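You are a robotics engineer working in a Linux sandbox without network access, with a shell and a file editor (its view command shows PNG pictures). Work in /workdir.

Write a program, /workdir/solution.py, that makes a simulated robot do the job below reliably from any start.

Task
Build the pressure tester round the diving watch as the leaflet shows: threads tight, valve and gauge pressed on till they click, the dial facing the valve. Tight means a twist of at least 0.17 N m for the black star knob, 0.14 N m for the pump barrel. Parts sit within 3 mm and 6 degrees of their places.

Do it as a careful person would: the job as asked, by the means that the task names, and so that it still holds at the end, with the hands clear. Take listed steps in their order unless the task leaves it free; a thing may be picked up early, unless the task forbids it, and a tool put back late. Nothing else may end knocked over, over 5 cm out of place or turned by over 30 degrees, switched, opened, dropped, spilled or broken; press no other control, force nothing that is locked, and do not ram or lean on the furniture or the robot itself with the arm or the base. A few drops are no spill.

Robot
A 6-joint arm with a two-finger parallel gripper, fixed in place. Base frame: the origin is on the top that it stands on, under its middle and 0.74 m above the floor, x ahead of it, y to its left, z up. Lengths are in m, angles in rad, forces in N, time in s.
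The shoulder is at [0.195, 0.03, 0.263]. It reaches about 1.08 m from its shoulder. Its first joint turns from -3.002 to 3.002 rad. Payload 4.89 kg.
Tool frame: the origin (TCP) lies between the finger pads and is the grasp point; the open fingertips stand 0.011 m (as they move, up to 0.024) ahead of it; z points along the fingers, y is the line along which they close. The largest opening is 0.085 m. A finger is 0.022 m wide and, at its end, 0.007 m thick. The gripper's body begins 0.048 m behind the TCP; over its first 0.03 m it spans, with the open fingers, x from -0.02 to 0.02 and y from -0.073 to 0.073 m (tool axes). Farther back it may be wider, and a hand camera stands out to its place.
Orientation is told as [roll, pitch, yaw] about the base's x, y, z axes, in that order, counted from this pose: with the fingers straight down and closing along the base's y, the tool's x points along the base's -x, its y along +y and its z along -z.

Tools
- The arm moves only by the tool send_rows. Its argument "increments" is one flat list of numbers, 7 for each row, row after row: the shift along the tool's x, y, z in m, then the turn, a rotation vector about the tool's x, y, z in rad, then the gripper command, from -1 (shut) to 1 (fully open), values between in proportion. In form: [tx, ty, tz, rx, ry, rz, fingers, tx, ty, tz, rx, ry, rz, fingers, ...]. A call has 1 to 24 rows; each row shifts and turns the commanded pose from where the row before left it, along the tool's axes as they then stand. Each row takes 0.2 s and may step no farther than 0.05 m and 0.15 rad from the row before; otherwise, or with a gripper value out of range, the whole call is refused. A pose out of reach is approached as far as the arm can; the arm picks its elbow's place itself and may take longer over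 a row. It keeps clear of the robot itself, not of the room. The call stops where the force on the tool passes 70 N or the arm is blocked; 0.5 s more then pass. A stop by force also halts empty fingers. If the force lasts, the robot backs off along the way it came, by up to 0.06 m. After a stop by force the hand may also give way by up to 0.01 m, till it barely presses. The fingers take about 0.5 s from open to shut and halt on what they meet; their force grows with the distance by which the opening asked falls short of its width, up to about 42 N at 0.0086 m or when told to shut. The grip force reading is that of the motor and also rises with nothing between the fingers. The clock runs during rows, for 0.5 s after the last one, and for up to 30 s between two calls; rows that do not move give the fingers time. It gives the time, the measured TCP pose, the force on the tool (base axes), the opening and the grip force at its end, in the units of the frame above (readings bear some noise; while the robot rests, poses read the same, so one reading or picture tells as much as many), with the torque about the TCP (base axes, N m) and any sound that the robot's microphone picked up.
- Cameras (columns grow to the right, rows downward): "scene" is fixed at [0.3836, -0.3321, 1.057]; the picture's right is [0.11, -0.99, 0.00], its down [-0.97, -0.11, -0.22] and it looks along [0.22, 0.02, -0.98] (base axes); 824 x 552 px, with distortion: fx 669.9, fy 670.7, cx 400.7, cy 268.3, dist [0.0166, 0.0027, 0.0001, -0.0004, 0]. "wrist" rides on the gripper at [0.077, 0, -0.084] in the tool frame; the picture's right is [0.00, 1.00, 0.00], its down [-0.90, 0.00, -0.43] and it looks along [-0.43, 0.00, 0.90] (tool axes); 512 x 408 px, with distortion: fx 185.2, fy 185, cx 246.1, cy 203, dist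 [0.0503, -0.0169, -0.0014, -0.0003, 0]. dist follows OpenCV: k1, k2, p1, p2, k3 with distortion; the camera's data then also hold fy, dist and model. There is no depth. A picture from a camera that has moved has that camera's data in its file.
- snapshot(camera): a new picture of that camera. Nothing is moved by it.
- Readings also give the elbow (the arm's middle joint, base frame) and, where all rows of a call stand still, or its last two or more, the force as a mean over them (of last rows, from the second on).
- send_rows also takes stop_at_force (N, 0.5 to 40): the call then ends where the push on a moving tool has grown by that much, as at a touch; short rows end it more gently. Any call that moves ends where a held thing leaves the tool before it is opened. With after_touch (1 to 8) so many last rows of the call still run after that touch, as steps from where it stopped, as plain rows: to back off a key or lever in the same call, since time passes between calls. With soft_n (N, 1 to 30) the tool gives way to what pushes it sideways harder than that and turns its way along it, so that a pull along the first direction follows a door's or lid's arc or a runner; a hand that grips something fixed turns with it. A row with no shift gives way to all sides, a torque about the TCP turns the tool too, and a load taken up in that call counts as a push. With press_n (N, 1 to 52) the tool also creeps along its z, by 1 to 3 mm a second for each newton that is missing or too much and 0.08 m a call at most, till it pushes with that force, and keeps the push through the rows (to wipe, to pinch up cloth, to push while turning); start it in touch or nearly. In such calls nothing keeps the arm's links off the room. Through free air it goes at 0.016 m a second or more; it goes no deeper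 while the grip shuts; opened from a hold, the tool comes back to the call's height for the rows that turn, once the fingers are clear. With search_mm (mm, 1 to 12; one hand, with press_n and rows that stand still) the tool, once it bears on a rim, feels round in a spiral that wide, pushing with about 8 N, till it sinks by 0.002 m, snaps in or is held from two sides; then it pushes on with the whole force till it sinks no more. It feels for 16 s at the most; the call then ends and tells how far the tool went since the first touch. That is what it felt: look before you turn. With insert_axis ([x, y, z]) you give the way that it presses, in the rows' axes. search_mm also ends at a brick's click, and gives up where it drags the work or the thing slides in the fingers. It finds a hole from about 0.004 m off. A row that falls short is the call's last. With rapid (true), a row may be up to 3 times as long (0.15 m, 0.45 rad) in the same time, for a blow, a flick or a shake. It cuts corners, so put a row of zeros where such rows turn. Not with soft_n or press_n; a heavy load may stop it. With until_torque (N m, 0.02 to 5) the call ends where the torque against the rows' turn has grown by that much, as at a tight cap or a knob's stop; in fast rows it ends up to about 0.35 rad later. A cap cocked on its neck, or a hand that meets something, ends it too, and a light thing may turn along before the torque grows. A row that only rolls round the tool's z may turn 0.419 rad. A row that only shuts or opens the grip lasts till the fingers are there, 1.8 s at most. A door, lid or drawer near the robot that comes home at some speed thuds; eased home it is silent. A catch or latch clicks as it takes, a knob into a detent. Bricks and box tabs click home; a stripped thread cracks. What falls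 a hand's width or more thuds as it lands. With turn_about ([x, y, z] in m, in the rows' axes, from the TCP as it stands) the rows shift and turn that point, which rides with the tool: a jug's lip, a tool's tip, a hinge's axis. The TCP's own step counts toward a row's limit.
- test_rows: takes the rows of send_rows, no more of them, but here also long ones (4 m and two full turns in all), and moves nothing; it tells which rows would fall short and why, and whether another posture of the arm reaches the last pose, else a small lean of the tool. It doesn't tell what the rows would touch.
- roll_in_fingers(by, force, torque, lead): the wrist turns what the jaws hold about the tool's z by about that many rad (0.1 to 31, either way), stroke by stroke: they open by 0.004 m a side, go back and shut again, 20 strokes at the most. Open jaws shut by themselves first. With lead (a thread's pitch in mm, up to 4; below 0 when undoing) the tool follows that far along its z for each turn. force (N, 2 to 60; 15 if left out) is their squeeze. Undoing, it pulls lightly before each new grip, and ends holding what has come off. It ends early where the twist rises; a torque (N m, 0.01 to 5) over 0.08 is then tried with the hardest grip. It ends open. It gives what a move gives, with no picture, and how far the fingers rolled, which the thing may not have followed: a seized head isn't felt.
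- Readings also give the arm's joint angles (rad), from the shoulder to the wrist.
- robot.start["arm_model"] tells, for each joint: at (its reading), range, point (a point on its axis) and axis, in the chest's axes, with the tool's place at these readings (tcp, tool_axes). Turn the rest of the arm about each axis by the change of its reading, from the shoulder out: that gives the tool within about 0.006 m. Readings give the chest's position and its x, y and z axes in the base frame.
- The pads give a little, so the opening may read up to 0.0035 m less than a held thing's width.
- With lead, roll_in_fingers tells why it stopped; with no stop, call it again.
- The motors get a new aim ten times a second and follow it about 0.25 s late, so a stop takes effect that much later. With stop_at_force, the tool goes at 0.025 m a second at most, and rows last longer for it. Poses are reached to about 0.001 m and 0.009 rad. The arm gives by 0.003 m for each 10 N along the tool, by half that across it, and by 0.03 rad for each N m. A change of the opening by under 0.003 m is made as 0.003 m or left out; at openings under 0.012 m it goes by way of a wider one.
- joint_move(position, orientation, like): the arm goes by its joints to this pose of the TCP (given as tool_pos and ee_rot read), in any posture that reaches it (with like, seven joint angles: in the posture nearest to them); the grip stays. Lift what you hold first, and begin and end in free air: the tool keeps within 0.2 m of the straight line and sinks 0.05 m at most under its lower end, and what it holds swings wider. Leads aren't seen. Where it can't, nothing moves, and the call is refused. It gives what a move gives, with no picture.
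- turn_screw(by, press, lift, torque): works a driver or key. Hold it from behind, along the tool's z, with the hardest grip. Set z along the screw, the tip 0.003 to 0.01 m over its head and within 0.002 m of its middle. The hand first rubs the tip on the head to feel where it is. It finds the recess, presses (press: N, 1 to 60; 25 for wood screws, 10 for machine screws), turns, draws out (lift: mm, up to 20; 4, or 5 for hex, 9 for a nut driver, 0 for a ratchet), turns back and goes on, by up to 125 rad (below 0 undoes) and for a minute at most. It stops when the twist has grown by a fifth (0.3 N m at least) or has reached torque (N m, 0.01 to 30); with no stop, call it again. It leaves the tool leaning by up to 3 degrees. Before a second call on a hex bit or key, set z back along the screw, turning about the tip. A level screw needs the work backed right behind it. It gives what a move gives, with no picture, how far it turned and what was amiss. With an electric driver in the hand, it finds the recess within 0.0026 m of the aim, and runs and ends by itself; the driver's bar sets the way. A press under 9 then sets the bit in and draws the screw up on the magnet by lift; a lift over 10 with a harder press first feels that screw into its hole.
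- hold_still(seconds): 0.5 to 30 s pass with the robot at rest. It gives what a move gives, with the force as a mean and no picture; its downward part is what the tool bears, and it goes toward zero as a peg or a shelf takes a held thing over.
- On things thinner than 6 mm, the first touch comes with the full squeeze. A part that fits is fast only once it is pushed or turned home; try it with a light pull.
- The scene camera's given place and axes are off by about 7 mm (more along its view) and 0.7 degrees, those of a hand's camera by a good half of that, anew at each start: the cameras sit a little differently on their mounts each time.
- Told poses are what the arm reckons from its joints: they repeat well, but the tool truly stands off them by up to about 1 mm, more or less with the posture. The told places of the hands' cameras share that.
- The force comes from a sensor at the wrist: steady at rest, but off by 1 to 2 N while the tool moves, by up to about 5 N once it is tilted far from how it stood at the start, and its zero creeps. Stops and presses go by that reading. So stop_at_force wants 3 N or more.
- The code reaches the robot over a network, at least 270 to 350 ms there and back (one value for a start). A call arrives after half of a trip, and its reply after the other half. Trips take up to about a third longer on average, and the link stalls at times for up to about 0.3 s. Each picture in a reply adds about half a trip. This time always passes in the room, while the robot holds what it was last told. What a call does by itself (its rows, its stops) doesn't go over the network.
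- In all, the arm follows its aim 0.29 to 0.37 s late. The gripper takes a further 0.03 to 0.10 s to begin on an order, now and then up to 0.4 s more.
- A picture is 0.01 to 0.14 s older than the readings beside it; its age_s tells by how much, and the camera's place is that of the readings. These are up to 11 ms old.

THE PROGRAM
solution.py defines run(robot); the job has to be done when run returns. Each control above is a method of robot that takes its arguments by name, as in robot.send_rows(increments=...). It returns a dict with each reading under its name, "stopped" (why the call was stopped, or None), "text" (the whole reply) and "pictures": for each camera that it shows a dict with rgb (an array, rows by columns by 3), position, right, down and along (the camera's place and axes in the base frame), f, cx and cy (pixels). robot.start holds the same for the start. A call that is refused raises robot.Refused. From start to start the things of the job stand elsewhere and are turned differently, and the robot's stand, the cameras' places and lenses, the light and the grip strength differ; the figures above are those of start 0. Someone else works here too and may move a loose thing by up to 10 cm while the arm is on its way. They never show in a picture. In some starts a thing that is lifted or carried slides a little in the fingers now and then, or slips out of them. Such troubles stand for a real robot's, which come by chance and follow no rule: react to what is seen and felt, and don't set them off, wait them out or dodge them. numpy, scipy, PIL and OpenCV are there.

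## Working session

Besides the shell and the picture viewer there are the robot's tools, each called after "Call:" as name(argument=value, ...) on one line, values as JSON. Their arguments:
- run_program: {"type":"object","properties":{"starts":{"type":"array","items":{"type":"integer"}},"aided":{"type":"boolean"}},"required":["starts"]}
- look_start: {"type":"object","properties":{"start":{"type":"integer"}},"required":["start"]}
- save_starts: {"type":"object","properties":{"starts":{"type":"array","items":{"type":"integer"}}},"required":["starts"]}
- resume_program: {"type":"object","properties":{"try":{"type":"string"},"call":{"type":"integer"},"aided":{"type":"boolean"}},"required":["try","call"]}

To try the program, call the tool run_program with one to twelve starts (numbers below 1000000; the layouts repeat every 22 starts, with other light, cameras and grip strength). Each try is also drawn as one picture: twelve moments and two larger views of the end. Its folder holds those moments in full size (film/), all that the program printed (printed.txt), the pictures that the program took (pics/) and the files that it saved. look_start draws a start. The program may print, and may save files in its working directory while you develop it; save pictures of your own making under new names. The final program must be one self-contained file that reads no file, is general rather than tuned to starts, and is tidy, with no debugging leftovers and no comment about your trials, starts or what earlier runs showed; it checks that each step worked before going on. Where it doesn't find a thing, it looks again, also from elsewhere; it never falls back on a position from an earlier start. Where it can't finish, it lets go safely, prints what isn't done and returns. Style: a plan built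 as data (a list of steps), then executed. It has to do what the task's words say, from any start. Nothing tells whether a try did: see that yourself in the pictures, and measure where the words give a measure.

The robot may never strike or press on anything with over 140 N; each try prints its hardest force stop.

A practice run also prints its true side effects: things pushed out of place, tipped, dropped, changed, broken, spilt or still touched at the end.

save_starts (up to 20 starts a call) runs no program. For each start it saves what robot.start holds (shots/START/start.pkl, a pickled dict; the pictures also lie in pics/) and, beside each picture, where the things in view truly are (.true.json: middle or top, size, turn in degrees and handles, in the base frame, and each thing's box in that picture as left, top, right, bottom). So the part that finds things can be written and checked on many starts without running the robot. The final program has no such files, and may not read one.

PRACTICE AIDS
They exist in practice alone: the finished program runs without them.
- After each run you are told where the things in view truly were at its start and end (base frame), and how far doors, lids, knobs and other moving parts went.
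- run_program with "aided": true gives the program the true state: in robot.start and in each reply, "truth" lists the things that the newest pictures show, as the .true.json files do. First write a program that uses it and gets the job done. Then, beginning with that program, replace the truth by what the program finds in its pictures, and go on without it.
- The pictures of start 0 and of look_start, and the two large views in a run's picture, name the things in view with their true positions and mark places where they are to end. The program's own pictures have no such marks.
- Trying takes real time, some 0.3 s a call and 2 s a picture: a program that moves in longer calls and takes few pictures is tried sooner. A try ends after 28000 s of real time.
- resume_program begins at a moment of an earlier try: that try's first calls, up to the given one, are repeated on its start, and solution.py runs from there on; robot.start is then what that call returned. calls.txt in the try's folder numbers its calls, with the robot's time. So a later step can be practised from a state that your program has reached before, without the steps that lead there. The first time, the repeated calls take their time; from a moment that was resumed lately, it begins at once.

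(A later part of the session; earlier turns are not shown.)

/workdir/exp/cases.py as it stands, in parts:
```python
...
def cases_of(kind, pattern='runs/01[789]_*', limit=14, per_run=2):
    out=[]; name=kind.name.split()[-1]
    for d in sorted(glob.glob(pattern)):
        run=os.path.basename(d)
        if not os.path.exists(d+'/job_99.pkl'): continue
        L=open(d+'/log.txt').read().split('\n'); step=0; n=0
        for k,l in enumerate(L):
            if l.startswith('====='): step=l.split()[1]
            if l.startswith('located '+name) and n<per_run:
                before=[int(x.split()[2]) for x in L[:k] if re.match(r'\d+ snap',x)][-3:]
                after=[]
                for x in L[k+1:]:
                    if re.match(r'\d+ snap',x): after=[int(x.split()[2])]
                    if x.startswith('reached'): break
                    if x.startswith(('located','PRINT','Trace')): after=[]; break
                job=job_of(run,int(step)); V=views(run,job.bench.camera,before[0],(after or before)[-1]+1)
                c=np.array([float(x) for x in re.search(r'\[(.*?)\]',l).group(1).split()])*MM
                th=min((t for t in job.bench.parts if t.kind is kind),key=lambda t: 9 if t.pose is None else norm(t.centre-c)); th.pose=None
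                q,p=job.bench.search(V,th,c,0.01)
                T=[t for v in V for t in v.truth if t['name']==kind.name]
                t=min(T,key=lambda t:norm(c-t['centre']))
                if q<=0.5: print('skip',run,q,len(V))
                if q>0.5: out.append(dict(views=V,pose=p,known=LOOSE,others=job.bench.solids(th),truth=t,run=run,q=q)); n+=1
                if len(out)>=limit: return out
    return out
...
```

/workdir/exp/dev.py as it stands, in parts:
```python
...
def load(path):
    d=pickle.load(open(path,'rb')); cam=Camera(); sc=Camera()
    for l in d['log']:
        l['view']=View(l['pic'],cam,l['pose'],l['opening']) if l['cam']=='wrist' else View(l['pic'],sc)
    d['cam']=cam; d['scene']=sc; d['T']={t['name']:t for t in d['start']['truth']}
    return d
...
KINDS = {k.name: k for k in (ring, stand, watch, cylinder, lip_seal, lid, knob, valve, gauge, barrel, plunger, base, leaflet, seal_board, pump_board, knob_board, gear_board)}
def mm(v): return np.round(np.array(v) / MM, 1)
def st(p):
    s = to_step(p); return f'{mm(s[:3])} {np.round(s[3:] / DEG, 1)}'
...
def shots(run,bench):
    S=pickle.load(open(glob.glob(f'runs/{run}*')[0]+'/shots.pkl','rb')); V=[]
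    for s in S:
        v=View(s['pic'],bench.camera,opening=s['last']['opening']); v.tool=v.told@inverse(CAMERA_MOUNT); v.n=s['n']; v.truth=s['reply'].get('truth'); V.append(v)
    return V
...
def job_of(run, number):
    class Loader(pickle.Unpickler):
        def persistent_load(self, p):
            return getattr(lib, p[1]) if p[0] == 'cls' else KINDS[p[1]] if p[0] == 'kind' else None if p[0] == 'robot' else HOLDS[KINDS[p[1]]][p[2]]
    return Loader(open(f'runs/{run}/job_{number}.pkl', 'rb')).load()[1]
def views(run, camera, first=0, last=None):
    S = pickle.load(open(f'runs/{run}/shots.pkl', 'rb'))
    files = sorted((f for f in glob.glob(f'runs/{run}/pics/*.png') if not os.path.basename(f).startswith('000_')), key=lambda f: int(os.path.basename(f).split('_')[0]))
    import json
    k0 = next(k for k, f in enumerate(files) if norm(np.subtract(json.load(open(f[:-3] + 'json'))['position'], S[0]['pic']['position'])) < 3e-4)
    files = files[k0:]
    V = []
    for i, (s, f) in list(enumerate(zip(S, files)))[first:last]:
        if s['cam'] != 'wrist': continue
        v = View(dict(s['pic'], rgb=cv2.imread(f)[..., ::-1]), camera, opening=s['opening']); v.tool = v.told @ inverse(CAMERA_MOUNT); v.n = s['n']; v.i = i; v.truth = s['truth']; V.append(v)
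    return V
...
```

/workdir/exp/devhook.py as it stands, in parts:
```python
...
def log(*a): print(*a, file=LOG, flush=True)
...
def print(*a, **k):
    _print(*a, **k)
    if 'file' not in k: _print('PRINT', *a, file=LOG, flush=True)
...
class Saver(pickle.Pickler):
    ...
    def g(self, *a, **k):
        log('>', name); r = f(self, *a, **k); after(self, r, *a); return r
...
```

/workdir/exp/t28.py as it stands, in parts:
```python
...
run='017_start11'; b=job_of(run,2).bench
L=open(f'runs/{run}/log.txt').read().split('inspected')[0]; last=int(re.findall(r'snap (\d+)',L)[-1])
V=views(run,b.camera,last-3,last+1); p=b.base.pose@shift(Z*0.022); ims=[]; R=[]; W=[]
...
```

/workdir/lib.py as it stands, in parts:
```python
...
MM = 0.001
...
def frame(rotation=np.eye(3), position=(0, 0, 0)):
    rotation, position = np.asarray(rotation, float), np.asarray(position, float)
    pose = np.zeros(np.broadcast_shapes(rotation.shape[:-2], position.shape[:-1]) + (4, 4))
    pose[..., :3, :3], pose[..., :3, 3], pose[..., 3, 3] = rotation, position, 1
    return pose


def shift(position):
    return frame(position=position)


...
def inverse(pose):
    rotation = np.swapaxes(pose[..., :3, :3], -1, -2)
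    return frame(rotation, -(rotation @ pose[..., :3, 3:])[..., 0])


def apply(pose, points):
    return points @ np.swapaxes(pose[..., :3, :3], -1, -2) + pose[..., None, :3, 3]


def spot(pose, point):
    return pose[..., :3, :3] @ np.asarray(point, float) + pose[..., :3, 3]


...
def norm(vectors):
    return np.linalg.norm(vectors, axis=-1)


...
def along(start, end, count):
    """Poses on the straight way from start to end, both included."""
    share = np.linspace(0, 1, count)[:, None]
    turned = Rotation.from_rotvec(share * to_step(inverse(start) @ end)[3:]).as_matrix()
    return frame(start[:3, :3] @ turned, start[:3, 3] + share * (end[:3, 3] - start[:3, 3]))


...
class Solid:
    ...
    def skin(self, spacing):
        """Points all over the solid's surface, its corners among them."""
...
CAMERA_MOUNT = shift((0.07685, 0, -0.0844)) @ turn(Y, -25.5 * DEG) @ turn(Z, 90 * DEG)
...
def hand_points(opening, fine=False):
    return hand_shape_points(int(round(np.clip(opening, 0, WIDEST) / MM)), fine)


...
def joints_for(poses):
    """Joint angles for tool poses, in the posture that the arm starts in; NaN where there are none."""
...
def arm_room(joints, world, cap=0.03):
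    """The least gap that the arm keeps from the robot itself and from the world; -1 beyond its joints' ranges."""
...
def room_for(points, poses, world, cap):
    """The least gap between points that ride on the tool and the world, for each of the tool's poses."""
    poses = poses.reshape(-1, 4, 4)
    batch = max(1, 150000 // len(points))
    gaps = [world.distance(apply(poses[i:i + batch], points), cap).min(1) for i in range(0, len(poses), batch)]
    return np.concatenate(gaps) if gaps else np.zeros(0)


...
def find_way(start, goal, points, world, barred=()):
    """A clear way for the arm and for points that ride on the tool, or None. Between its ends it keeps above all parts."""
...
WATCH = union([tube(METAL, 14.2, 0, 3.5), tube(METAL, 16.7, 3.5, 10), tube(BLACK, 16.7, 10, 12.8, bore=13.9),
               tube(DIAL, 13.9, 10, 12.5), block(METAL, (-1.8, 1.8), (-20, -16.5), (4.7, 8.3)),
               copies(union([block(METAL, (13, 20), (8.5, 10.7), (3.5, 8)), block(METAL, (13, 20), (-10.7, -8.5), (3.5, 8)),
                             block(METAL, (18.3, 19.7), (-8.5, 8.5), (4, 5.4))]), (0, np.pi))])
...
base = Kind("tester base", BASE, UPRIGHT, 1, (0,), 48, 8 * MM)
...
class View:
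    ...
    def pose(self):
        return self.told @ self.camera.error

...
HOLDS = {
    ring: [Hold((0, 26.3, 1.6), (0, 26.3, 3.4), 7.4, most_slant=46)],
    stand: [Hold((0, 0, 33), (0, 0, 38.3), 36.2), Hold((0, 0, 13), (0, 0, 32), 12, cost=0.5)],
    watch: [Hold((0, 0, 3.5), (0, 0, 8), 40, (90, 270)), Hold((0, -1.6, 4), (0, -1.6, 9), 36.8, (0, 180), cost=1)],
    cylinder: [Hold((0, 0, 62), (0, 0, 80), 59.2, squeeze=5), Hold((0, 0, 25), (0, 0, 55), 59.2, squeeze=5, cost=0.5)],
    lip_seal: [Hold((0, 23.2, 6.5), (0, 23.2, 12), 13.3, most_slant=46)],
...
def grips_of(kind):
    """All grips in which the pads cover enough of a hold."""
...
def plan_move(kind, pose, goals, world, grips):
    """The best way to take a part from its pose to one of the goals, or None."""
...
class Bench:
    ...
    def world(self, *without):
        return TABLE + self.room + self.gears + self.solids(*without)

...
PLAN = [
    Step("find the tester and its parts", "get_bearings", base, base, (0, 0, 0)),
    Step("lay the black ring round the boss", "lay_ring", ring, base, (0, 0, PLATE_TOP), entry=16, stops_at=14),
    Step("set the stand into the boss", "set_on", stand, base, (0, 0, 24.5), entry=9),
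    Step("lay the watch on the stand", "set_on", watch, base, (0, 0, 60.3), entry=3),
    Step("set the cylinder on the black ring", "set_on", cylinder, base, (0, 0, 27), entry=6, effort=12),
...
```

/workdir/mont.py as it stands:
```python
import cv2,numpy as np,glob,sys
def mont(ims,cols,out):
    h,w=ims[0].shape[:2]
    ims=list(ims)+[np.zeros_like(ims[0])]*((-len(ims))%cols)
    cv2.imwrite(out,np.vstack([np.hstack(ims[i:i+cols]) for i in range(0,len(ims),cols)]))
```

```bash
cd /workdir && cat > exp/t35.py <<'EOF'
from dev import *
job=job_of('018_start14',3); b=job.bench; th=next(t for t in b.parts if t.kind is watch); step=PLAN[3]
grips=[g for g in grips_of(watch) if g.hold is HOLDS[watch][0]]
m=plan_move(watch,th.pose,(b.base.pose@step.seat)[None],b.world(th),grips)
start=shift(Z*0.052)@th.pose@m.on_part; th.pose=None
pts=np.concatenate([hand_points(0.0413),apply(inverse(m.on_part),WATCH.skin(8*MM))])
heights = np.arange(0.013, 0.25, 0.01); above=shift(np.outer(heights,Z))@m.goal@m.on_part
room=room_for(pts,above,b.world(),0.02); print(mm(room))
goal=above[np.flatnonzero(room<0.015).max(initial=-1)+1]; print(st(goal),st(start))
js=joints_for(np.stack([start,goal])); print(js, arm_room(js,b.world()))
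print(find_way(js[0],js[1],pts,b.world()))
for h in (0.04,0.09,0.15,0.22):
    print(h, mm(room_for(pts,along(goal,shift(Z*h)@goal,10),b.world(),0.05)), arm_room(joints_for(along(goal,shift(Z*h)@goal,3)),b.world()))
EOF
python3 exp/t35.py; grep -c . runs/018_start14/log.txt; sed -n '/===== 9/,/===== 10/p' runs/018_start14/log.txt | tail -22 | cut -c1-150
```

```text
[ 8.2  8.2 13.4 13.7 13.7 13.8 15.3 20.  20.  20.  20.  20.  20.  20.  20.  20.  20.  20.  20.  20.  20.  20.  20.  20. ]
[ 241.  -449.3  159.5] [-179.6    0.2   11.8] [ 338.9 -182.5   85.6] [156.1  76.9 -12. ]
[[-0.872  0.148  2.624  2.834  1.727  1.349]
 [-1.402  0.235  2.112  2.325  1.7    1.743]] [0.03 0.03]
((0, 2, 3, 1), array([[-0.872,  0.124,  2.619,  2.805,  1.727,  1.349],
       [-0.872,  0.101,  2.614,  2.777,  1.727,  1.349],
       [-0.872,  0.077,  2.609,  2.748,  1.727,  1.349],
       [-0.872,  0.054,  2.603,  2.719,  1.727,  1.349],
       [-0.872,  0.03 ,  2.598,  2.691,  1.727,  1.349],
       [-0.872,  0.007,  2.593,  2.662,  1.727,  1.349],
       [-0.872, -0.017,  2.588,  2.634,  1.727,  1.349],
       [-0.896, -0.009,  2.565,  2.614,  1.726,  1.367],
       [-0.921, -0.001,  2.541,  2.595,  1.725,  1.385],
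       [-0.945,  0.008,  2.517,  2.576,  1.724,  1.402],
       [-0.969,  0.016,  2.494,  2.557,  1.722,  1.42 ],
       [-0.993,  0.024,  2.47 ,  2.537,  1.721,  1.438],
       [-1.017,  0.032,  2.446,  2.518,  1.72 ,  1.456],
       [-1.041,  0.041,  2.423,  2.499,  1.719,  1.474],
       [-1.065,  0.049,  2.399,  2.479,  1.717,  1.492],
       [-1.089,  0.057,  2.375,  2.46 ,  1.716,  1.51 ],
       [-1.113,  0.065,  2.352,  2.441,  1.715,  1.528],
       [-1.137,  0.073,  2.328,  2.422,  1.714,  1.546],
       [-1.161,  0.082,  2.304,  2.402,  1.712,  1.564],
       [-1.185,  0.09 ,  2.281,  2.383,  1.711,  1.582],
       [-1.209,  0.098,  2.257,  2.364,  1.71 ,  1.6  ],
       [-1.233,  0.106,  2.234,  2.344,  1.709,  1.618],
       [-1.257,  0.115,  2.21 ,  2.325,  1.707,  1.636],
       [-1.282,  0.123,  2.186,  2.306,  1.706,  1.653],
       [-1.306,  0.131,  2.163,  2.287,  1.705,  1.671],
       [-1.33 ,  0.139,  2.139,  2.267,  1.704,  1.689],
       [-1.354,  0.147,  2.115,  2.248,  1.702,  1.707],
       [-1.378,  0.156,  2.092,  2.229,  1.701,  1.725],
       [-1.402,  0.164,  2.068,  2.209,  1.7  ,  1.743],
       [-1.402,  0.188,  2.083,  2.248,  1.7  ,  1.743],
       [-1.402,  0.211,  2.097,  2.286,  1.7  ,  1.743],
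       [-1.402,  0.235,  2.112,  2.325,  1.7  ,  1.743]]))
0.04 [15.3 17.3 20.1 23.4 27.1 30.9 34.9 39.  43.2 47.4] [0.03 0.03 0.03]
0.09 [15.3 20.9 29.  38.  47.4 50.  50.  50.  50.  50. ] [0.03 0.03 0.03]
0.15 [15.3 26.1 41.1 50.  50.  50.  50.  50.  50.  50. ] [0.03 0.03 0.03]
0.22 [15.3 32.9 50.  50.  50.  50.  50.  50.  50.  50. ] [0.03 0.03 0.03]
1372
> stroke
732 send 2  t1539 [ 217.6 -488.3  151.5] F [0.4 0.6 0.7] T [-0.11, 0.08, -0.03] o 31.7 0.0  
733 send 15  t1543 [ 217.7 -488.3  152. ] F [0.4 0.7 0.4] T [-0.12, 0.09, -0.03] o 31.7 0.1  
734 send 2  t1544 [ 218.1 -487.4  151.9] F [0.3 0.7 0.6] T [-0.11, 0.06, -0.02] o 31.7 0.1  
735 send 17 {'until_torque': 0.1} t1549 [ 217.4 -487.2  150.8] F [-0.2  0.4  1.3] T [0.03, 0.0, 0.01] o 24.3 47.6  
stroke 5.9 False
> stroke
736 send 2  t1551 [ 218.2 -487.6  150.6] F [0.6 0.2 0.5] T [-0.05, 0.11, -0.01] o 31.2 0.1  
737 send 11  t1554 [ 218.2 -487.6  151.5] F [0.5 0.5 0.2] T [-0.09, 0.08, -0.02] o 31.2 0.1  
738 send 2  t1556 [ 217.1 -487.2  151.3] F [0.6 0.5 0.3] T [-0.09, 0.1, -0.01] o 31.2 0.1  
739 send 2  t1557 [ 218.3 -487.6  150.4] F [0.5 0.5 0.2] T [-0.09, 0.09, -0.02] o 31.2 0.1  
740 send 2  t1558 [ 218.1 -487.7  151.4] F [0.3 0.6 0.2] T [-0.1, 0.06, -0.02] o 31.2 0.0  
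741 send 13 {'until_torque': 0.1} t1562 [ 217.3 -487.2  150.7] F [0.4 1.1 0.1] T [-0.01, -0.03, 0.01] o 24.8 39.6  
stroke 4.1 False
> measure
742 send 1  t1564 [ 217.3 -487.2  150.7] F [0.5 0.6 0.4] T [-0.1, 0.09, -0.02] o 31.7 0.0  
743 snap 175
> sight
host seen 0.38 [0.  0.  0.7] [ 0.1 -0.2  0. ] [ 240.  -447.6] -90.7
height 0.8 0.47 err [-0.5  0.8  0.5] tilt 0.0 true 0
744 send 3  t1566 [ 217.3 -487.7  190.7] F [ 0.2  1.1 -0.1] T [-0.17, 0.06, -0.03] o 31.7 0.1  
===== 10 tighten knob 3 call 744 t 1566.2
```

```bash
cd /workdir && sed -n '/^inserted 4.8/,/===== 7/p' runs/018_start17/log.txt | grep -v "^>" | sed 's/send //; s/until_torque/ut/' | cut -c1-165
```

```text
inserted 4.8 [ 0.  -0.3 -1.7]
395 8 {'ut': 0.12} t844 [ 557.  -218.5  125.1] F [ 0.5 -0.6 -3. ] T [0.09, 0.02, 0.01] o 26.1 45.5  
396 1  t846 [ 557.2 -218.2  126. ] F [0.3 0.1 0.3] T [0.0, 0.04, -0.01] o 31.9 0.1  
397 snap 92
host seen 0.53 [0. 0. 1.] [ 0.3  0.  -0. ] [ 488.5 -149. ] -45.0
height 3.3 0.37 err [ 0.8 -0.4 -0.3] tilt 0.0 true 0
398 2  t848 [ 557.1 -218.6  124. ] F [0.  0.2 0.6] T [-0.01, 0.0, -0.01] o 31.9 0.0  
399 15  t852 [ 557.9 -218.3  123.5] F [-0.1  0.1  0.2] T [-0.01, -0.02, -0.01] o 31.9 0.0  
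400 2  t853 [ 557.5 -217.2  123.8] F [0.5 0.3 0.3] T [-0.03, 0.06, -0.02] o 31.9 0.0  
401 2  t855 [ 557.2 -218.3  124.2] F [ 0.3  0.9 -0.2] T [-0.1, 0.03, -0.02] o 31.9 0.0  
402 2  t856 [ 557.6 -218.   124.5] F [0.2 0.3 0.2] T [-0.04, 0.01, -0.01] o 31.9 0.1  
403 17 {'ut': 0.1} t862 [ 557.3 -218.4  122.7] F [-3.7 -1.6  0.8] T [0.14, 0.0, 0.01] o 26.1 45.7  
stroke 5.8 False
404 2  t864 [ 557.  -217.3  124. ] F [ 0.1  0.5 -0.4] T [-0.05, 0.0, -0.01] o 31.9 0.1  
405 15  t869 [ 557.2 -217.2  123.7] F [0.6 0.  0.9] T [0.03, 0.09, -0.01] o 31.9 0.2  
406 2  t870 [ 557.6 -218.5  123.6] F [ 0.6 -0.1  1.2] T [0.04, 0.07, -0.01] o 31.9 0.0  
407 2  t872 [ 557.3 -217.4  122.5] F [ 0.4 -0.2  0.7] T [0.06, 0.06, -0.01] o 31.9 0.1  
408 2  t873 [ 557.2 -217.6  123.7] F [0.6 0.2 0.8] T [-0.01, 0.08, -0.01] o 31.9 0.1  
409 17 {'ut': 0.1} t879 [ 556.6 -218.   122.4] F [-2.2 -0.9  1.1] T [-0.03, 0.0, 0.01] o 24.9 41.0  
stroke 5.8 False
410 2  t881 [ 557.6 -217.4  123.1] F [0.4 0.  0.2] T [0.02, 0.05, -0.02] o 32.5 0.0  
411 10  t884 [ 558.5 -217.6  123.1] F [ 0.1  0.1 -0.2] T [0.0, 0.01, -0.01] o 32.5 0.2  
412 2  t886 [ 557.7 -218.1  122.1] F [ 0.6 -0.4  0.8] T [0.07, 0.08, -0.01] o 32.5 0.2  
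413 12 {'ut': 0.1} t890 [ 557.1 -218.3  121.2] F [ 0.7  0.5 -0.2] T [0.01, 0.08, 0.01] o 24.9 40.5  
stroke 3.8 False
414 1  t892 [ 557.1 -218.3  121.2] F [0.8 0.5 0.2] T [-0.05, 0.11, -0.01] o 32.5 0.0  
415 snap 93
host seen 0.53 [0.  0.  1.2] [ 0.3 -0.   0. ] [ 488.7 -148.9] -44.9
height -0.7 0.36 err [ 1.2 -0.2 -0.3] tilt 0.0 true 0
416 3  t894 [ 557.1 -218.   161.4] F [ 0.4  0.5 -0.5] T [-0.06, 0.05, -0.02] o 32.5 0.1  
===== 6 tighten the pump barrel call 416 t 894.2
417 1  t896 [ 557.  -217.9  161.4] F [ 0.5  0.6 -0.3] T [-0.07, 0.06, -0.02] o 32.5 0.1  
418 23  t901 [ 557.2 -217.8  159.3] F [0.4 0.5 0.5] T [-0.06, 0.05, -0.02] o 32.5 0.0  
419 3  t903 [ 557.9 -217.5  139.7] F [0.9 0.1 0.5] T [0.0, 0.13, -0.01] o 32.5 0.1  
420 2  t904 [ 558.  -217.3  139.8] F [ 0.5 -0.1  0.3] T [0.02, 0.08, -0.01] o 32.5 0.0  
421 2  t906 [ 557.6 -218.3  139.9] F [0.5 0.5 0.7] T [-0.05, 0.07, -0.01] o 32.5 0.0  
422 2  t908 [ 557.6 -218.4  139.9] F [ 0.4 -0.2  0.5] T [0.05, 0.06, 0.0] o 32.5 0.0  
423 snap 94
host seen 0.5 [0.  0.  0.4] [-0. -0. -0.] [ 488.5 -149.3] -44.9
424 3 {'stop_at_force': 5} t910 [ 557.3 -217.7  119.7] F [0.6 0.3 0.4] T [-0.02, 0.08, -0.02] o 32.5 0.1  
425 2  t912 [ 557.3 -217.7  119.7] F [ 0.4 -0.1  0.7] T [0.04, 0.05, -0.02] o 32.5 0.1  
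426 6  t914 [ 558.7 -217.7  120.1] F [0.7 0.3 0.4] T [-0.02, 0.1, -0.01] o 32.5 0.1  
427 2  t915 [ 556.9 -218.8  120. ] F [0.8 0.3 0.4] T [-0.02, 0.11, -0.01] o 32.5 0.2  
428 2  t917 [ 557.9 -218.2  119.8] F [ 0.3  0.1 -0.3] T [0.01, 0.03, -0.01] o 32.5 0.1  
429 2  t918 [ 557.3 -217.3  120.1] F [0.7 0.  0.4] T [0.02, 0.1, -0.02] o 32.5 0.2  
430 24 {'ut': 0.147} t921 [ 557.7 -217.4  120. ] F [0.4 0.1 0.3] T [0.01, 0.05, -0.18] o 24.9 49.8 stopped in row 7: the torque grew by the amou 
stroke 0.3 True
431 1  t922 [ 557.8 -217.4  120. ] F [0.4 0.2 0.4] T [-0.04, 0.07, 0.18] o 24.9 50.6  
432 1  t924 [ 557.8 -217.4  120. ] F [ 0.2 -0.3  0.1] T [0.03, 0.03, 0.2] o 24.9 50.6  
433 1  t925 [ 557.8 -217.6  120. ] F [0.7 0.  0.3] T [-0.02, 0.11, 0.22] o 24.9 50.0  
434 1  t926 [ 557.8 -217.5  119.9] F [ 0.3  0.2 -0.1] T [-0.02, 0.05, -0.01] o 31.9 0.0  
tightened
435 1  t928 [ 557.8 -217.5  119.9] F [ 0.7 -0.1 -0.1] T [0.03, 0.1, -0.02] o 31.9 0.0  
436 snap 95
host seen 0.41 [0.  0.  0.6] [-0.  -0.1 -0. ] [ 488.5 -150. ] -44.9
height -0.2 0.44 err [ 1.  -1.2  0.2] tilt 0.0 true 0
437 4  t930 [ 557.5 -217.1  169.7] F [ 0.5  0.4 -0.2] T [-0.05, 0.06, -0.03] o 31.9 0.1  
===== 7 slide the plunger into the barrel call 437 t 930.3
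```

```bash
cd /workdir && cat > exp/t36.py <<'EOF'
from dev import *
import re
for run in ('018_start14','018_start17','018_start11'):
    S=pickle.load(open(f'runs/{run}/shots.pkl','rb')); L=open(f'runs/{run}/log.txt').read().split('\n'); name=None; n=0
    for k,l in enumerate(L):
        if l.startswith('located'): name=next(x for x in KINDS if x.split()[-1]==l.split()[1]); c0=None; print(run,name,l[l.index('err'):]) if n<14 else 0; n+=1
        if re.match(r'\d+ snap',l): i=int(l.split()[2])
        if l.startswith('in hand') and i<len(S) and n<=(14 if run[-1]=='4' else 7):
            p=S[i]['pic']; tool=frame(np.stack([p['right'],p['down'],p['along']],1),p['position'])@inverse(CAMERA_MOUNT)
            T=[t for t in S[i]['truth'] if t['name']==name]
            if T:
                t=min(T,key=lambda t:norm(tool[:3,3]-t['centre'])); c=spot(inverse(tool),t['centre']); c0=c if c0 is None else c0
                print('    ',l[8:],'true',mm(c),'moved',mm(c-c0),'up',np.round(tool[2,:3],2),t['tilt'],t['yaw'])
EOF
python3 exp/t36.py | cut -c1-170 | head -90
```

```text
018_start14 black seal ring err [-0.3  0.5 -0.4] tilt 0.8 true 0
     [ 2.2 -0.7 -0.6] [1.  0.7 0. ] [0.26 0.69] true [  5.5 -27.2  23.6] moved [0. 0. 0.] up [-0.27  0.01 -0.96] 0 -94.0
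018_start14 black seal ring err [-1.1  1.  -1. ] tilt 0.7 true 0
     [-2.4 -0.3 -1.9] [ 1.  -0.1 -0.2] [0.05 0.7 ] true [ -0.4 -26.4  21.1] moved [0. 0. 0.] up [ 0.    0.01 -1.  ] 1 -79.0
     [-2.4 -0.3 -1.9] [ 1.  -0.1 -0.2] [0.69 0.7 ] true [ -0.7 -28.   21.2] moved [-0.3 -1.5  0.1] up [ 0.    0.01 -1.  ] 0 41.0
     [-2.3 -0.3 -1.9] [ 1.  -0.1 -0.2] [0.63 0.64] true [ -0.3 -27.2  22. ] moved [ 0.  -0.8  0.9] up [ 0.01  0.02 -1.  ] 1 41.0
018_start14 watch stand err [-0.4  0.5 -0.2] tilt 0.4 true 0
     [ 0.1 -0.   0.1] [0.  0.1 0. ] [0.73 0.77] true [-1.8 -0.9 33.9] moved [0. 0. 0.] up [ 0.13  0.   -0.99] 0 -34.0
     [ 0.4 -0.1  0.8] [ 0.2 -1.2  0. ] [0.63 0.68] true [-2.3 -0.1 34. ] moved [-0.6  0.8  0.1] up [ 0.13 -0.   -0.99] 0 -34.0
     [ 0.4 -0.1  0.8] [ 0.2 -1.2  0. ] [0.54 0.54] true [-2.3 -0.1 33.1] moved [-0.5  0.9 -0.8] up [ 0.15  0.01 -0.99] 2 -33.0
018_start14 diving watch err [-0.1  0.4 -0.3] tilt 2.4 true 0
     [-0.2 -0.  -0.2] [ 0.  -0.2 -0. ] [0.62 0.62] true [ 4.4  0.9 18.9] moved [0. 0. 0.] up [ 0.03 -0.02 -1.  ] 0 -36.0
     [-0.2 -0.1 -0.2] [ 0.1 -0.1 -0. ] [0.55 0.58] true [ 5.1 -0.4 18.9] moved [ 0.7 -1.3  0. ] up [ 0.03 -0.02 -1.  ] 0 -150.0
018_start14 diving watch err [-0.2  0.6 -0.1] tilt 2.0 true 0
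     [ 0.1 -0.   0.1] [ 0.   0.1 -0. ] [0.57 0.59] true [ 4.6 -0.1 20.8] moved [0. 0. 0.] up [-0.03  0.02 -1.  ] 1 -150.0
     [ 0.1 -0.   0.1] [ 0.   0.1 -0. ] [0.57 0.58] true [ 4.7 -0.5 20.1] moved [ 0.1 -0.4 -0.7] up [-0.03  0.02 -1.  ] 1 -150.0
018_start14 diving watch err [-0.5  0.5 -0.6] tilt 2.1 true 0
     [-0.1  0.  -0.1] [ 0.  -0.1 -0. ] [0.62 0.63] true [-5.   0.4 19.7] moved [0. 0. 0.] up [ 0.04  0.02 -1.  ] 1 -150.0
     [-0.1  0.  -0. ] [ 0. -0. -0.] [0.56 0.58] true [-3.1  0.6 19.5] moved [ 1.9  0.2 -0.1] up [ 0.    0.01 -1.  ] 3 90.0
     [-0.  0. -0.] [ 0. -0. -0.] [0.53 0.54] true [-3.4  0.1 19.7] moved [ 1.6 -0.3  0. ] up [-0.   -0.01 -1.  ] 3 90.0
018_start14 clear cylinder err [-0.5  0.1 -0.1] tilt 0.1 true 0
018_start14 clear cylinder err [-1.3  0.9 -0. ] tilt 0.0 true 0
     [-0.2  0.8 -0.4] [-0.1  0.3 -0. ] [0.44 0.48] true [ 5.3  1.  36.2] moved [0. 0. 0.] up [-0.13 -0.01 -0.99] 0 -45.0
     [-0.1  0.8 -0.3] [-0.1  0.3 -0. ] [0.43 0.42] true [ 3.1  0.6 35.9] moved [-2.1 -0.4 -0.3] up [-0.14 -0.   -0.99] 0 75.0
     [-0.1  0.8 -0.3] [-0.1  0.3 -0. ] [0.18 0.12] true [ 3.1  0.6 36.6] moved [-2.2 -0.4  0.4] up [-0.13 -0.01 -0.99] 0 74.0
018_start14 orange lip seal err [-1.   0.4  0.3] tilt 0.6 true 0
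     [ 0.1 -0.1  0.4] [ 1.2 -1.   0.1] [0.73 0.77] true [ -1.3 -23.5  26.3] moved [0. 0. 0.] up [ 0.13  0.01 -0.99] 0 -98.0
     [ 0.  -0.2  0.4] [ 1.2 -1.   0.1] [0.75 0.76] true [ -1.  -24.6  26.2] moved [ 0.3 -1.2 -0.2] up [ 0.15  0.02 -0.99] 1 -8.0
     [ 0.  -0.2  0.4] [ 1.2 -1.   0.1] [0.76 0.76] true [ -1.2 -24.5  25.9] moved [ 0.1 -1.1 -0.4] up [ 0.15  0.02 -0.99] 1 -8.0
018_start14 orange lip seal err [-1.1  0.9  1.2] tilt 1.7 true 1
     [-0.4 -0.7  0.7] [ 0.2 -1.3 -0. ] [0.68 0.75] true [ -1.  -23.4  25.1] moved [0. 0. 0.] up [ 0.03 -0.01 -1.  ] 1 -7.0
     [-0.4 -0.7  0.7] [ 0.2 -1.3 -0. ] [0.79 0.79] true [  1.3 -23.3  26. ] moved [2.4 0.1 0.9] up [ 0.03  0.01 -1.  ] 1 173.0
     [-0.4 -0.7  0.7] [ 0.2 -1.2 -0. ] [0.78 0.78] true [  1.2 -23.6  25.9] moved [ 2.2 -0.2  0.8] up [ 0.03  0.01 -1.  ] 1 173.0
018_start14 chamber lid err [-1.   0.4 -0.8] tilt 8.2 true 8
     [-0.   0.1  0. ] [-0.1 -0.   0.1] [0.6  0.63] true [10.7  0.2 17. ] moved [0. 0. 0.] up [ 0.14 -0.   -0.99] 8 55.0
     [-0.2  0.1  2.1] [-0.3 -0.4  2.4] [0.47 0.66] true [12.   1.1 18.9] moved [1.3 0.9 1.9] up [-0.   -0.01 -1.  ] 0 -92.0
     [-0.1  0.1  2.1] [-0.3 -0.4  2.4] [0.65 0.65] true [12.1  0.8 19.1] moved [1.4 0.6 2.1] up [ 0.01 -0.01 -1.  ] 1 -90.0
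018_start14 black star knob err [-1.   1.   1.8] tilt 0.9 true 0
     [-0.4  0.1  0.4] [ 0.1 -1.5 -0.2] [0.65 0.72] true [-1.1 -1.  21.5] moved [0. 0. 0.] up [ 0.02  0.01 -1.  ] 0 102.0
     [-0.4  0.1  0.4] [ 0.1 -1.5 -0.2] [0.58 0.6 ] true [-0.6  0.1 21.6] moved [0.5 1.1 0.2] up [ 0.03 -0.   -1.  ] 1 45.0
     [-0.4  0.1  0.5] [ 0.1 -1.5 -0.2] [0.51 0.52] true [-0.5  0.1 21.8] moved [0.6 1.1 0.3] up [ 0.03 -0.   -1.  ] 1 45.0
018_start14 black star knob err [-0.9  0.7  1.6] tilt 0.7 true 0
     [-1.4  0.   0.8] [-0.1 -1.5  0.1] [0.51 0.75] true [-1.5 -0.2 22. ] moved [0. 0. 0.] up [ 0.01  0.   -1.  ] 0 86.0
     [-1.4  0.   0.8] [-0.1 -1.5  0.1] [0.76 0.78] true [-1.5  1.1 21.8] moved [-0.   1.3 -0.2] up [ 0.03 -0.   -1.  ] 1 30.0
     [-1.4  0.1  0.8] [-0.1 -1.5  0.1] [0.61 0.61] true [-1.   0.8 21.8] moved [ 0.5  1.  -0.2] up [ 0.03 -0.   -1.  ] 1 30.0
018_start14 black star knob err [-0.7  0.4  1.8] tilt 2.8 true 0
     [0. 0. 0.] [-0.  0. -0.] [0.56 0.6 ] true [-0.2  0.3 22.1] moved [0. 0. 0.] up [ 0.04  0.03 -1.  ] 0 17.0
     [-0.2  0.1  1. ] [-0.  -1.  -0.1] [0.63 0.67] true [ 0.1  1.1 22.4] moved [0.2 0.7 0.3] up [ 0.01 -0.   -1.  ] 2 -1.0
     [-0.2  0.   1. ] [-0.  -1.1 -0.1] [0.58 0.59] true [ 0.4  0.7 21.9] moved [ 0.6  0.3 -0.2] up [ 0.03 -0.   -1.  ] 2 -1.0
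018_start17 clear cylinder err [ 1.  -0.7  0.5] tilt 0.1 true 0
     [-0.2  0.1 -0.2] [ 0.1 -0.   0. ] [0.46 0.5 ] true [-4.1 -0.1 43.7] moved [0. 0. 0.] up [ 0.13  0.01 -0.99] 0 -75.0
     [-0.1  0.1 -0.1] [ 0.1 -0.   0. ] [0.39 0.34] true [-4.5  0.2 43.7] moved [-0.4  0.4  0. ] up [ 0.13 -0.   -0.99] 1 -45.0
     [-0.1  0.1 -0.2] [ 0.  -0.1  0. ] [0.2  0.22] true [-3.8  0.4 43.7] moved [0.2 0.5 0.1] up [ 0.13  0.   -0.99] 0 -45.0
018_start17 chamber lid err [ 0.3  0.  -1.2] tilt 7.0 true 7
     [-0.   0.1 -0. ] [-0.1 -0.1  0.1] [0.58 0.6 ] true [ 8.  -7.3 16.4] moved [0. 0. 0.] up [-0.11  0.04 -0.99] 7 158.0
     [-0.  0. -0.] [-0.1 -0.1  0.1] [0.64 0.66] true [ 8.  -8.3 16.9] moved [-0.  -1.   0.5] up [-0. -0. -1.] 0 -46.0
     [-0.  0. -0.] [-0.1 -0.1  0.1] [0.66 0.67] true [ 7.8 -8.4 16.4] moved [-0.2 -1.1  0. ] up [ 0.   -0.02 -1.  ] 1 -45.0
018_start17 red bleed valve err [ 0.2 -0.5  0.6] tilt 86.1 true 87
     [-0.  0. -0.] [-0. -0.  0.] [0.66 0.65] true [ 0.2 -0.1 27.5] moved [0. 0. 0.] up [ 0.42  0.26 -0.87] 87 -172.0
     [-0.7  0.1  2.5] [-0.3 -2.6  0. ] [0.36 0.42] true [ 0.1  1.3 27.9] moved [-0.1  1.4  0.4] up [-0.86  0.01 -0.51] 2 -150.0
     [-0.7  0.1  2.5] [-0.3 -2.6  0. ] [0.56 0.57] true [ 0.3  0.8 27.7] moved [0.  0.9 0.2] up [-0.84  0.   -0.54] 5 -150.0
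018_start17 pressure gauge err [ 0.5 -0.9 -0.4] tilt 79.5 true 79
     [0.1 0.  0.1] [-0.   0.2  0. ] [0.81 0.81] true [-0.1  0.9 25.3] moved [0. 0. 0.] up [ 0.66  0.13 -0.74] 79 -170.0
     [0.6 0.5 0.3] [ 2.9  0.9 -2.3] [0.35 0.57] true [ 0.9 -1.2 25.2] moved [ 1.  -2.1 -0.1] up [-0.62 -0.   -0.79] 5 -46.0
     [0.6 0.5 0.3] [ 2.9  0.9 -2.3] [0.59 0.6 ] true [ 1.5 -1.8 25.4] moved [ 1.6 -2.7  0.1] up [-0.62  0.06 -0.78] 2 -46.0
018_start17 pump barrel err [-0.2 -0.4  0.9] tilt 91.9 true 92
     [-2.6  0.1  0.1] [-0.1  6.   0.5] [0.4  0.58] true [-39.5   0.3  17.3] moved [0. 0. 0.] up [ 0.09  0.26 -0.96] 86 -61.0
     [-2.6  0.1  0.1] [-0.1  6.1  0.4] [0.78 0.77] true [-39.    1.1  17.4] moved [0.5 0.8 0. ] up [ 0.03 -0.   -1.  ] 89 -89.0
018_start17 pump barrel err [ 0.7 -0.8 -0. ] tilt 89.0 true 89
     [-1.3 -0.2  0.3] [-0.3  0.5  0.7] [0.79 0.85] true [30.5 -0.7 44.1] moved [0. 0. 0.] up [ 0.59 -0.   -0.81] 89 -90.0
     [-1.3 -0.2  0.3] [-0.3  0.5  0.7] [0.71 0.7 ] true [30.1  1.6 44. ] moved [-0.4  2.4 -0.1] up [-0.8  -0.01 -0.6 ] 1 154.0
018_start17 pump barrel err [ 0.7 -1.   0.8] tilt 0.1 true 0
     [-0.  -0.1 -0. ] [ 0.2  0.  -0. ] [0.61 0.62] true [ 0.2 -0.7 50.3] moved [0. 0. 0.] up [-0.01  0.   -1.  ] 0 154.0
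     [-0.  -0.  -0.1] [ 0.1 -0.  -0. ] [0.33 0.35] true [ 0.8 -0.7 49.7] moved [ 0.7  0.  -0.6] up [ 0.    0.01 -1.  ] 0 -131.0
     [-0. -0. -0.] [ 0.1  0.  -0. ] [0.26 0.29] true [ 0.7 -0.3 50.2] moved [ 0.5  0.4 -0.1] up [-0.    0.01 -1.  ] 0 -131.0
018_start17 pump plunger err [ 0.3 -0.6 -1.5] tilt 0.1 true 0
018_start17 pump plunger err [ 0.8 -0.4 -1.3] tilt 0.0 true 0
018_start17 pump plunger err [ 2.  -1.5 -1.9] tilt 7.7 true 5
018_start17 pump plunger err [ 0.5 -0.4 -1.5] tilt 0.2 true 0
018_start11 clear cylinder err [1.  0.1 0.5] tilt 0.1 true 0
     [0.2 0.1 0.2] [-0.1  0.2 -0. ] [0.55 0.58] true [-2.9 -0.5 44.4] moved [0. 0. 0.] up [ 0.13 -0.   -0.99] 0 98.0
     [0.1 0.1 0.1] [-0.1  0.2 -0. ] [0.4 0.4] true [-2.8 -0.4 44.5] moved [0.  0.1 0.1] up [ 0.12 -0.   -0.99] 0 127.0
     [0.2 0.1 0.2] [-0.1  0.2 -0. ] [0.1  0.11] true [-2.6  0.  44.4] moved [ 0.3  0.5 -0. ] up [ 0.13 -0.   -0.99] 0 128.0
018_start11 chamber lid err [0.8 0.4 0.4] tilt 7.1 true 7
018_start11 chamber lid err [ 0.5  0.5 -0.8] tilt 8.4 true 8
     [-0.1  0.1 -0. ] [-0.  -0.1  0. ] [0.61 0.62] true [14.6 -0.7 15.2] moved [0. 0. 0.] up [ 0.02  0.   -1.  ] 8 58.0
     [-0.1  0.1 -0. ] [-0.1 -0.1  0. ] [0.62 0.64] true [12.9 -0.  15.6] moved [-1.6  0.7  0.4] up [-0.13 -0.   -0.99] 0 -90.0
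     [-0.1  0.1 -0. ] [-0.  -0.1  0.1] [0.61 0.63] true [13.6 -0.1 15.5] moved [-0.9  0.6  0.3] up [-0.13 -0.   -0.99] 1 -90.0
018_start11 red bleed valve err [0.1 0.3 1.1] tilt 87.1 true 87
     [-2.   0.3  2.6] [-0.5  0.2 -0.4] [0.52 0.64] true [-6.8  1.2 24.4] moved [0. 0. 0.] up [-0.08 -0.24 -0.97] 87 41.0
```

```bash
cd /workdir && ls && wc -l src/*.py
```

```text
build.py
exp
lg
lib.py
lq
mont.py
pics
runs
shots
solution.py
src
src_v1
start0
v
   113 src/00_head.py
   206 src/10_solid.py
   140 src/20_robot.py
   199 src/25_arm.py
    87 src/30_parts.py
   248 src/40_view.py
   145 src/45_search.py
   158 src/50_grips.py
   316 src/55_bench.py
   171 src/60_handling.py
   102 src/65_screwing.py
   251 src/70_job.py
  2136 total
```

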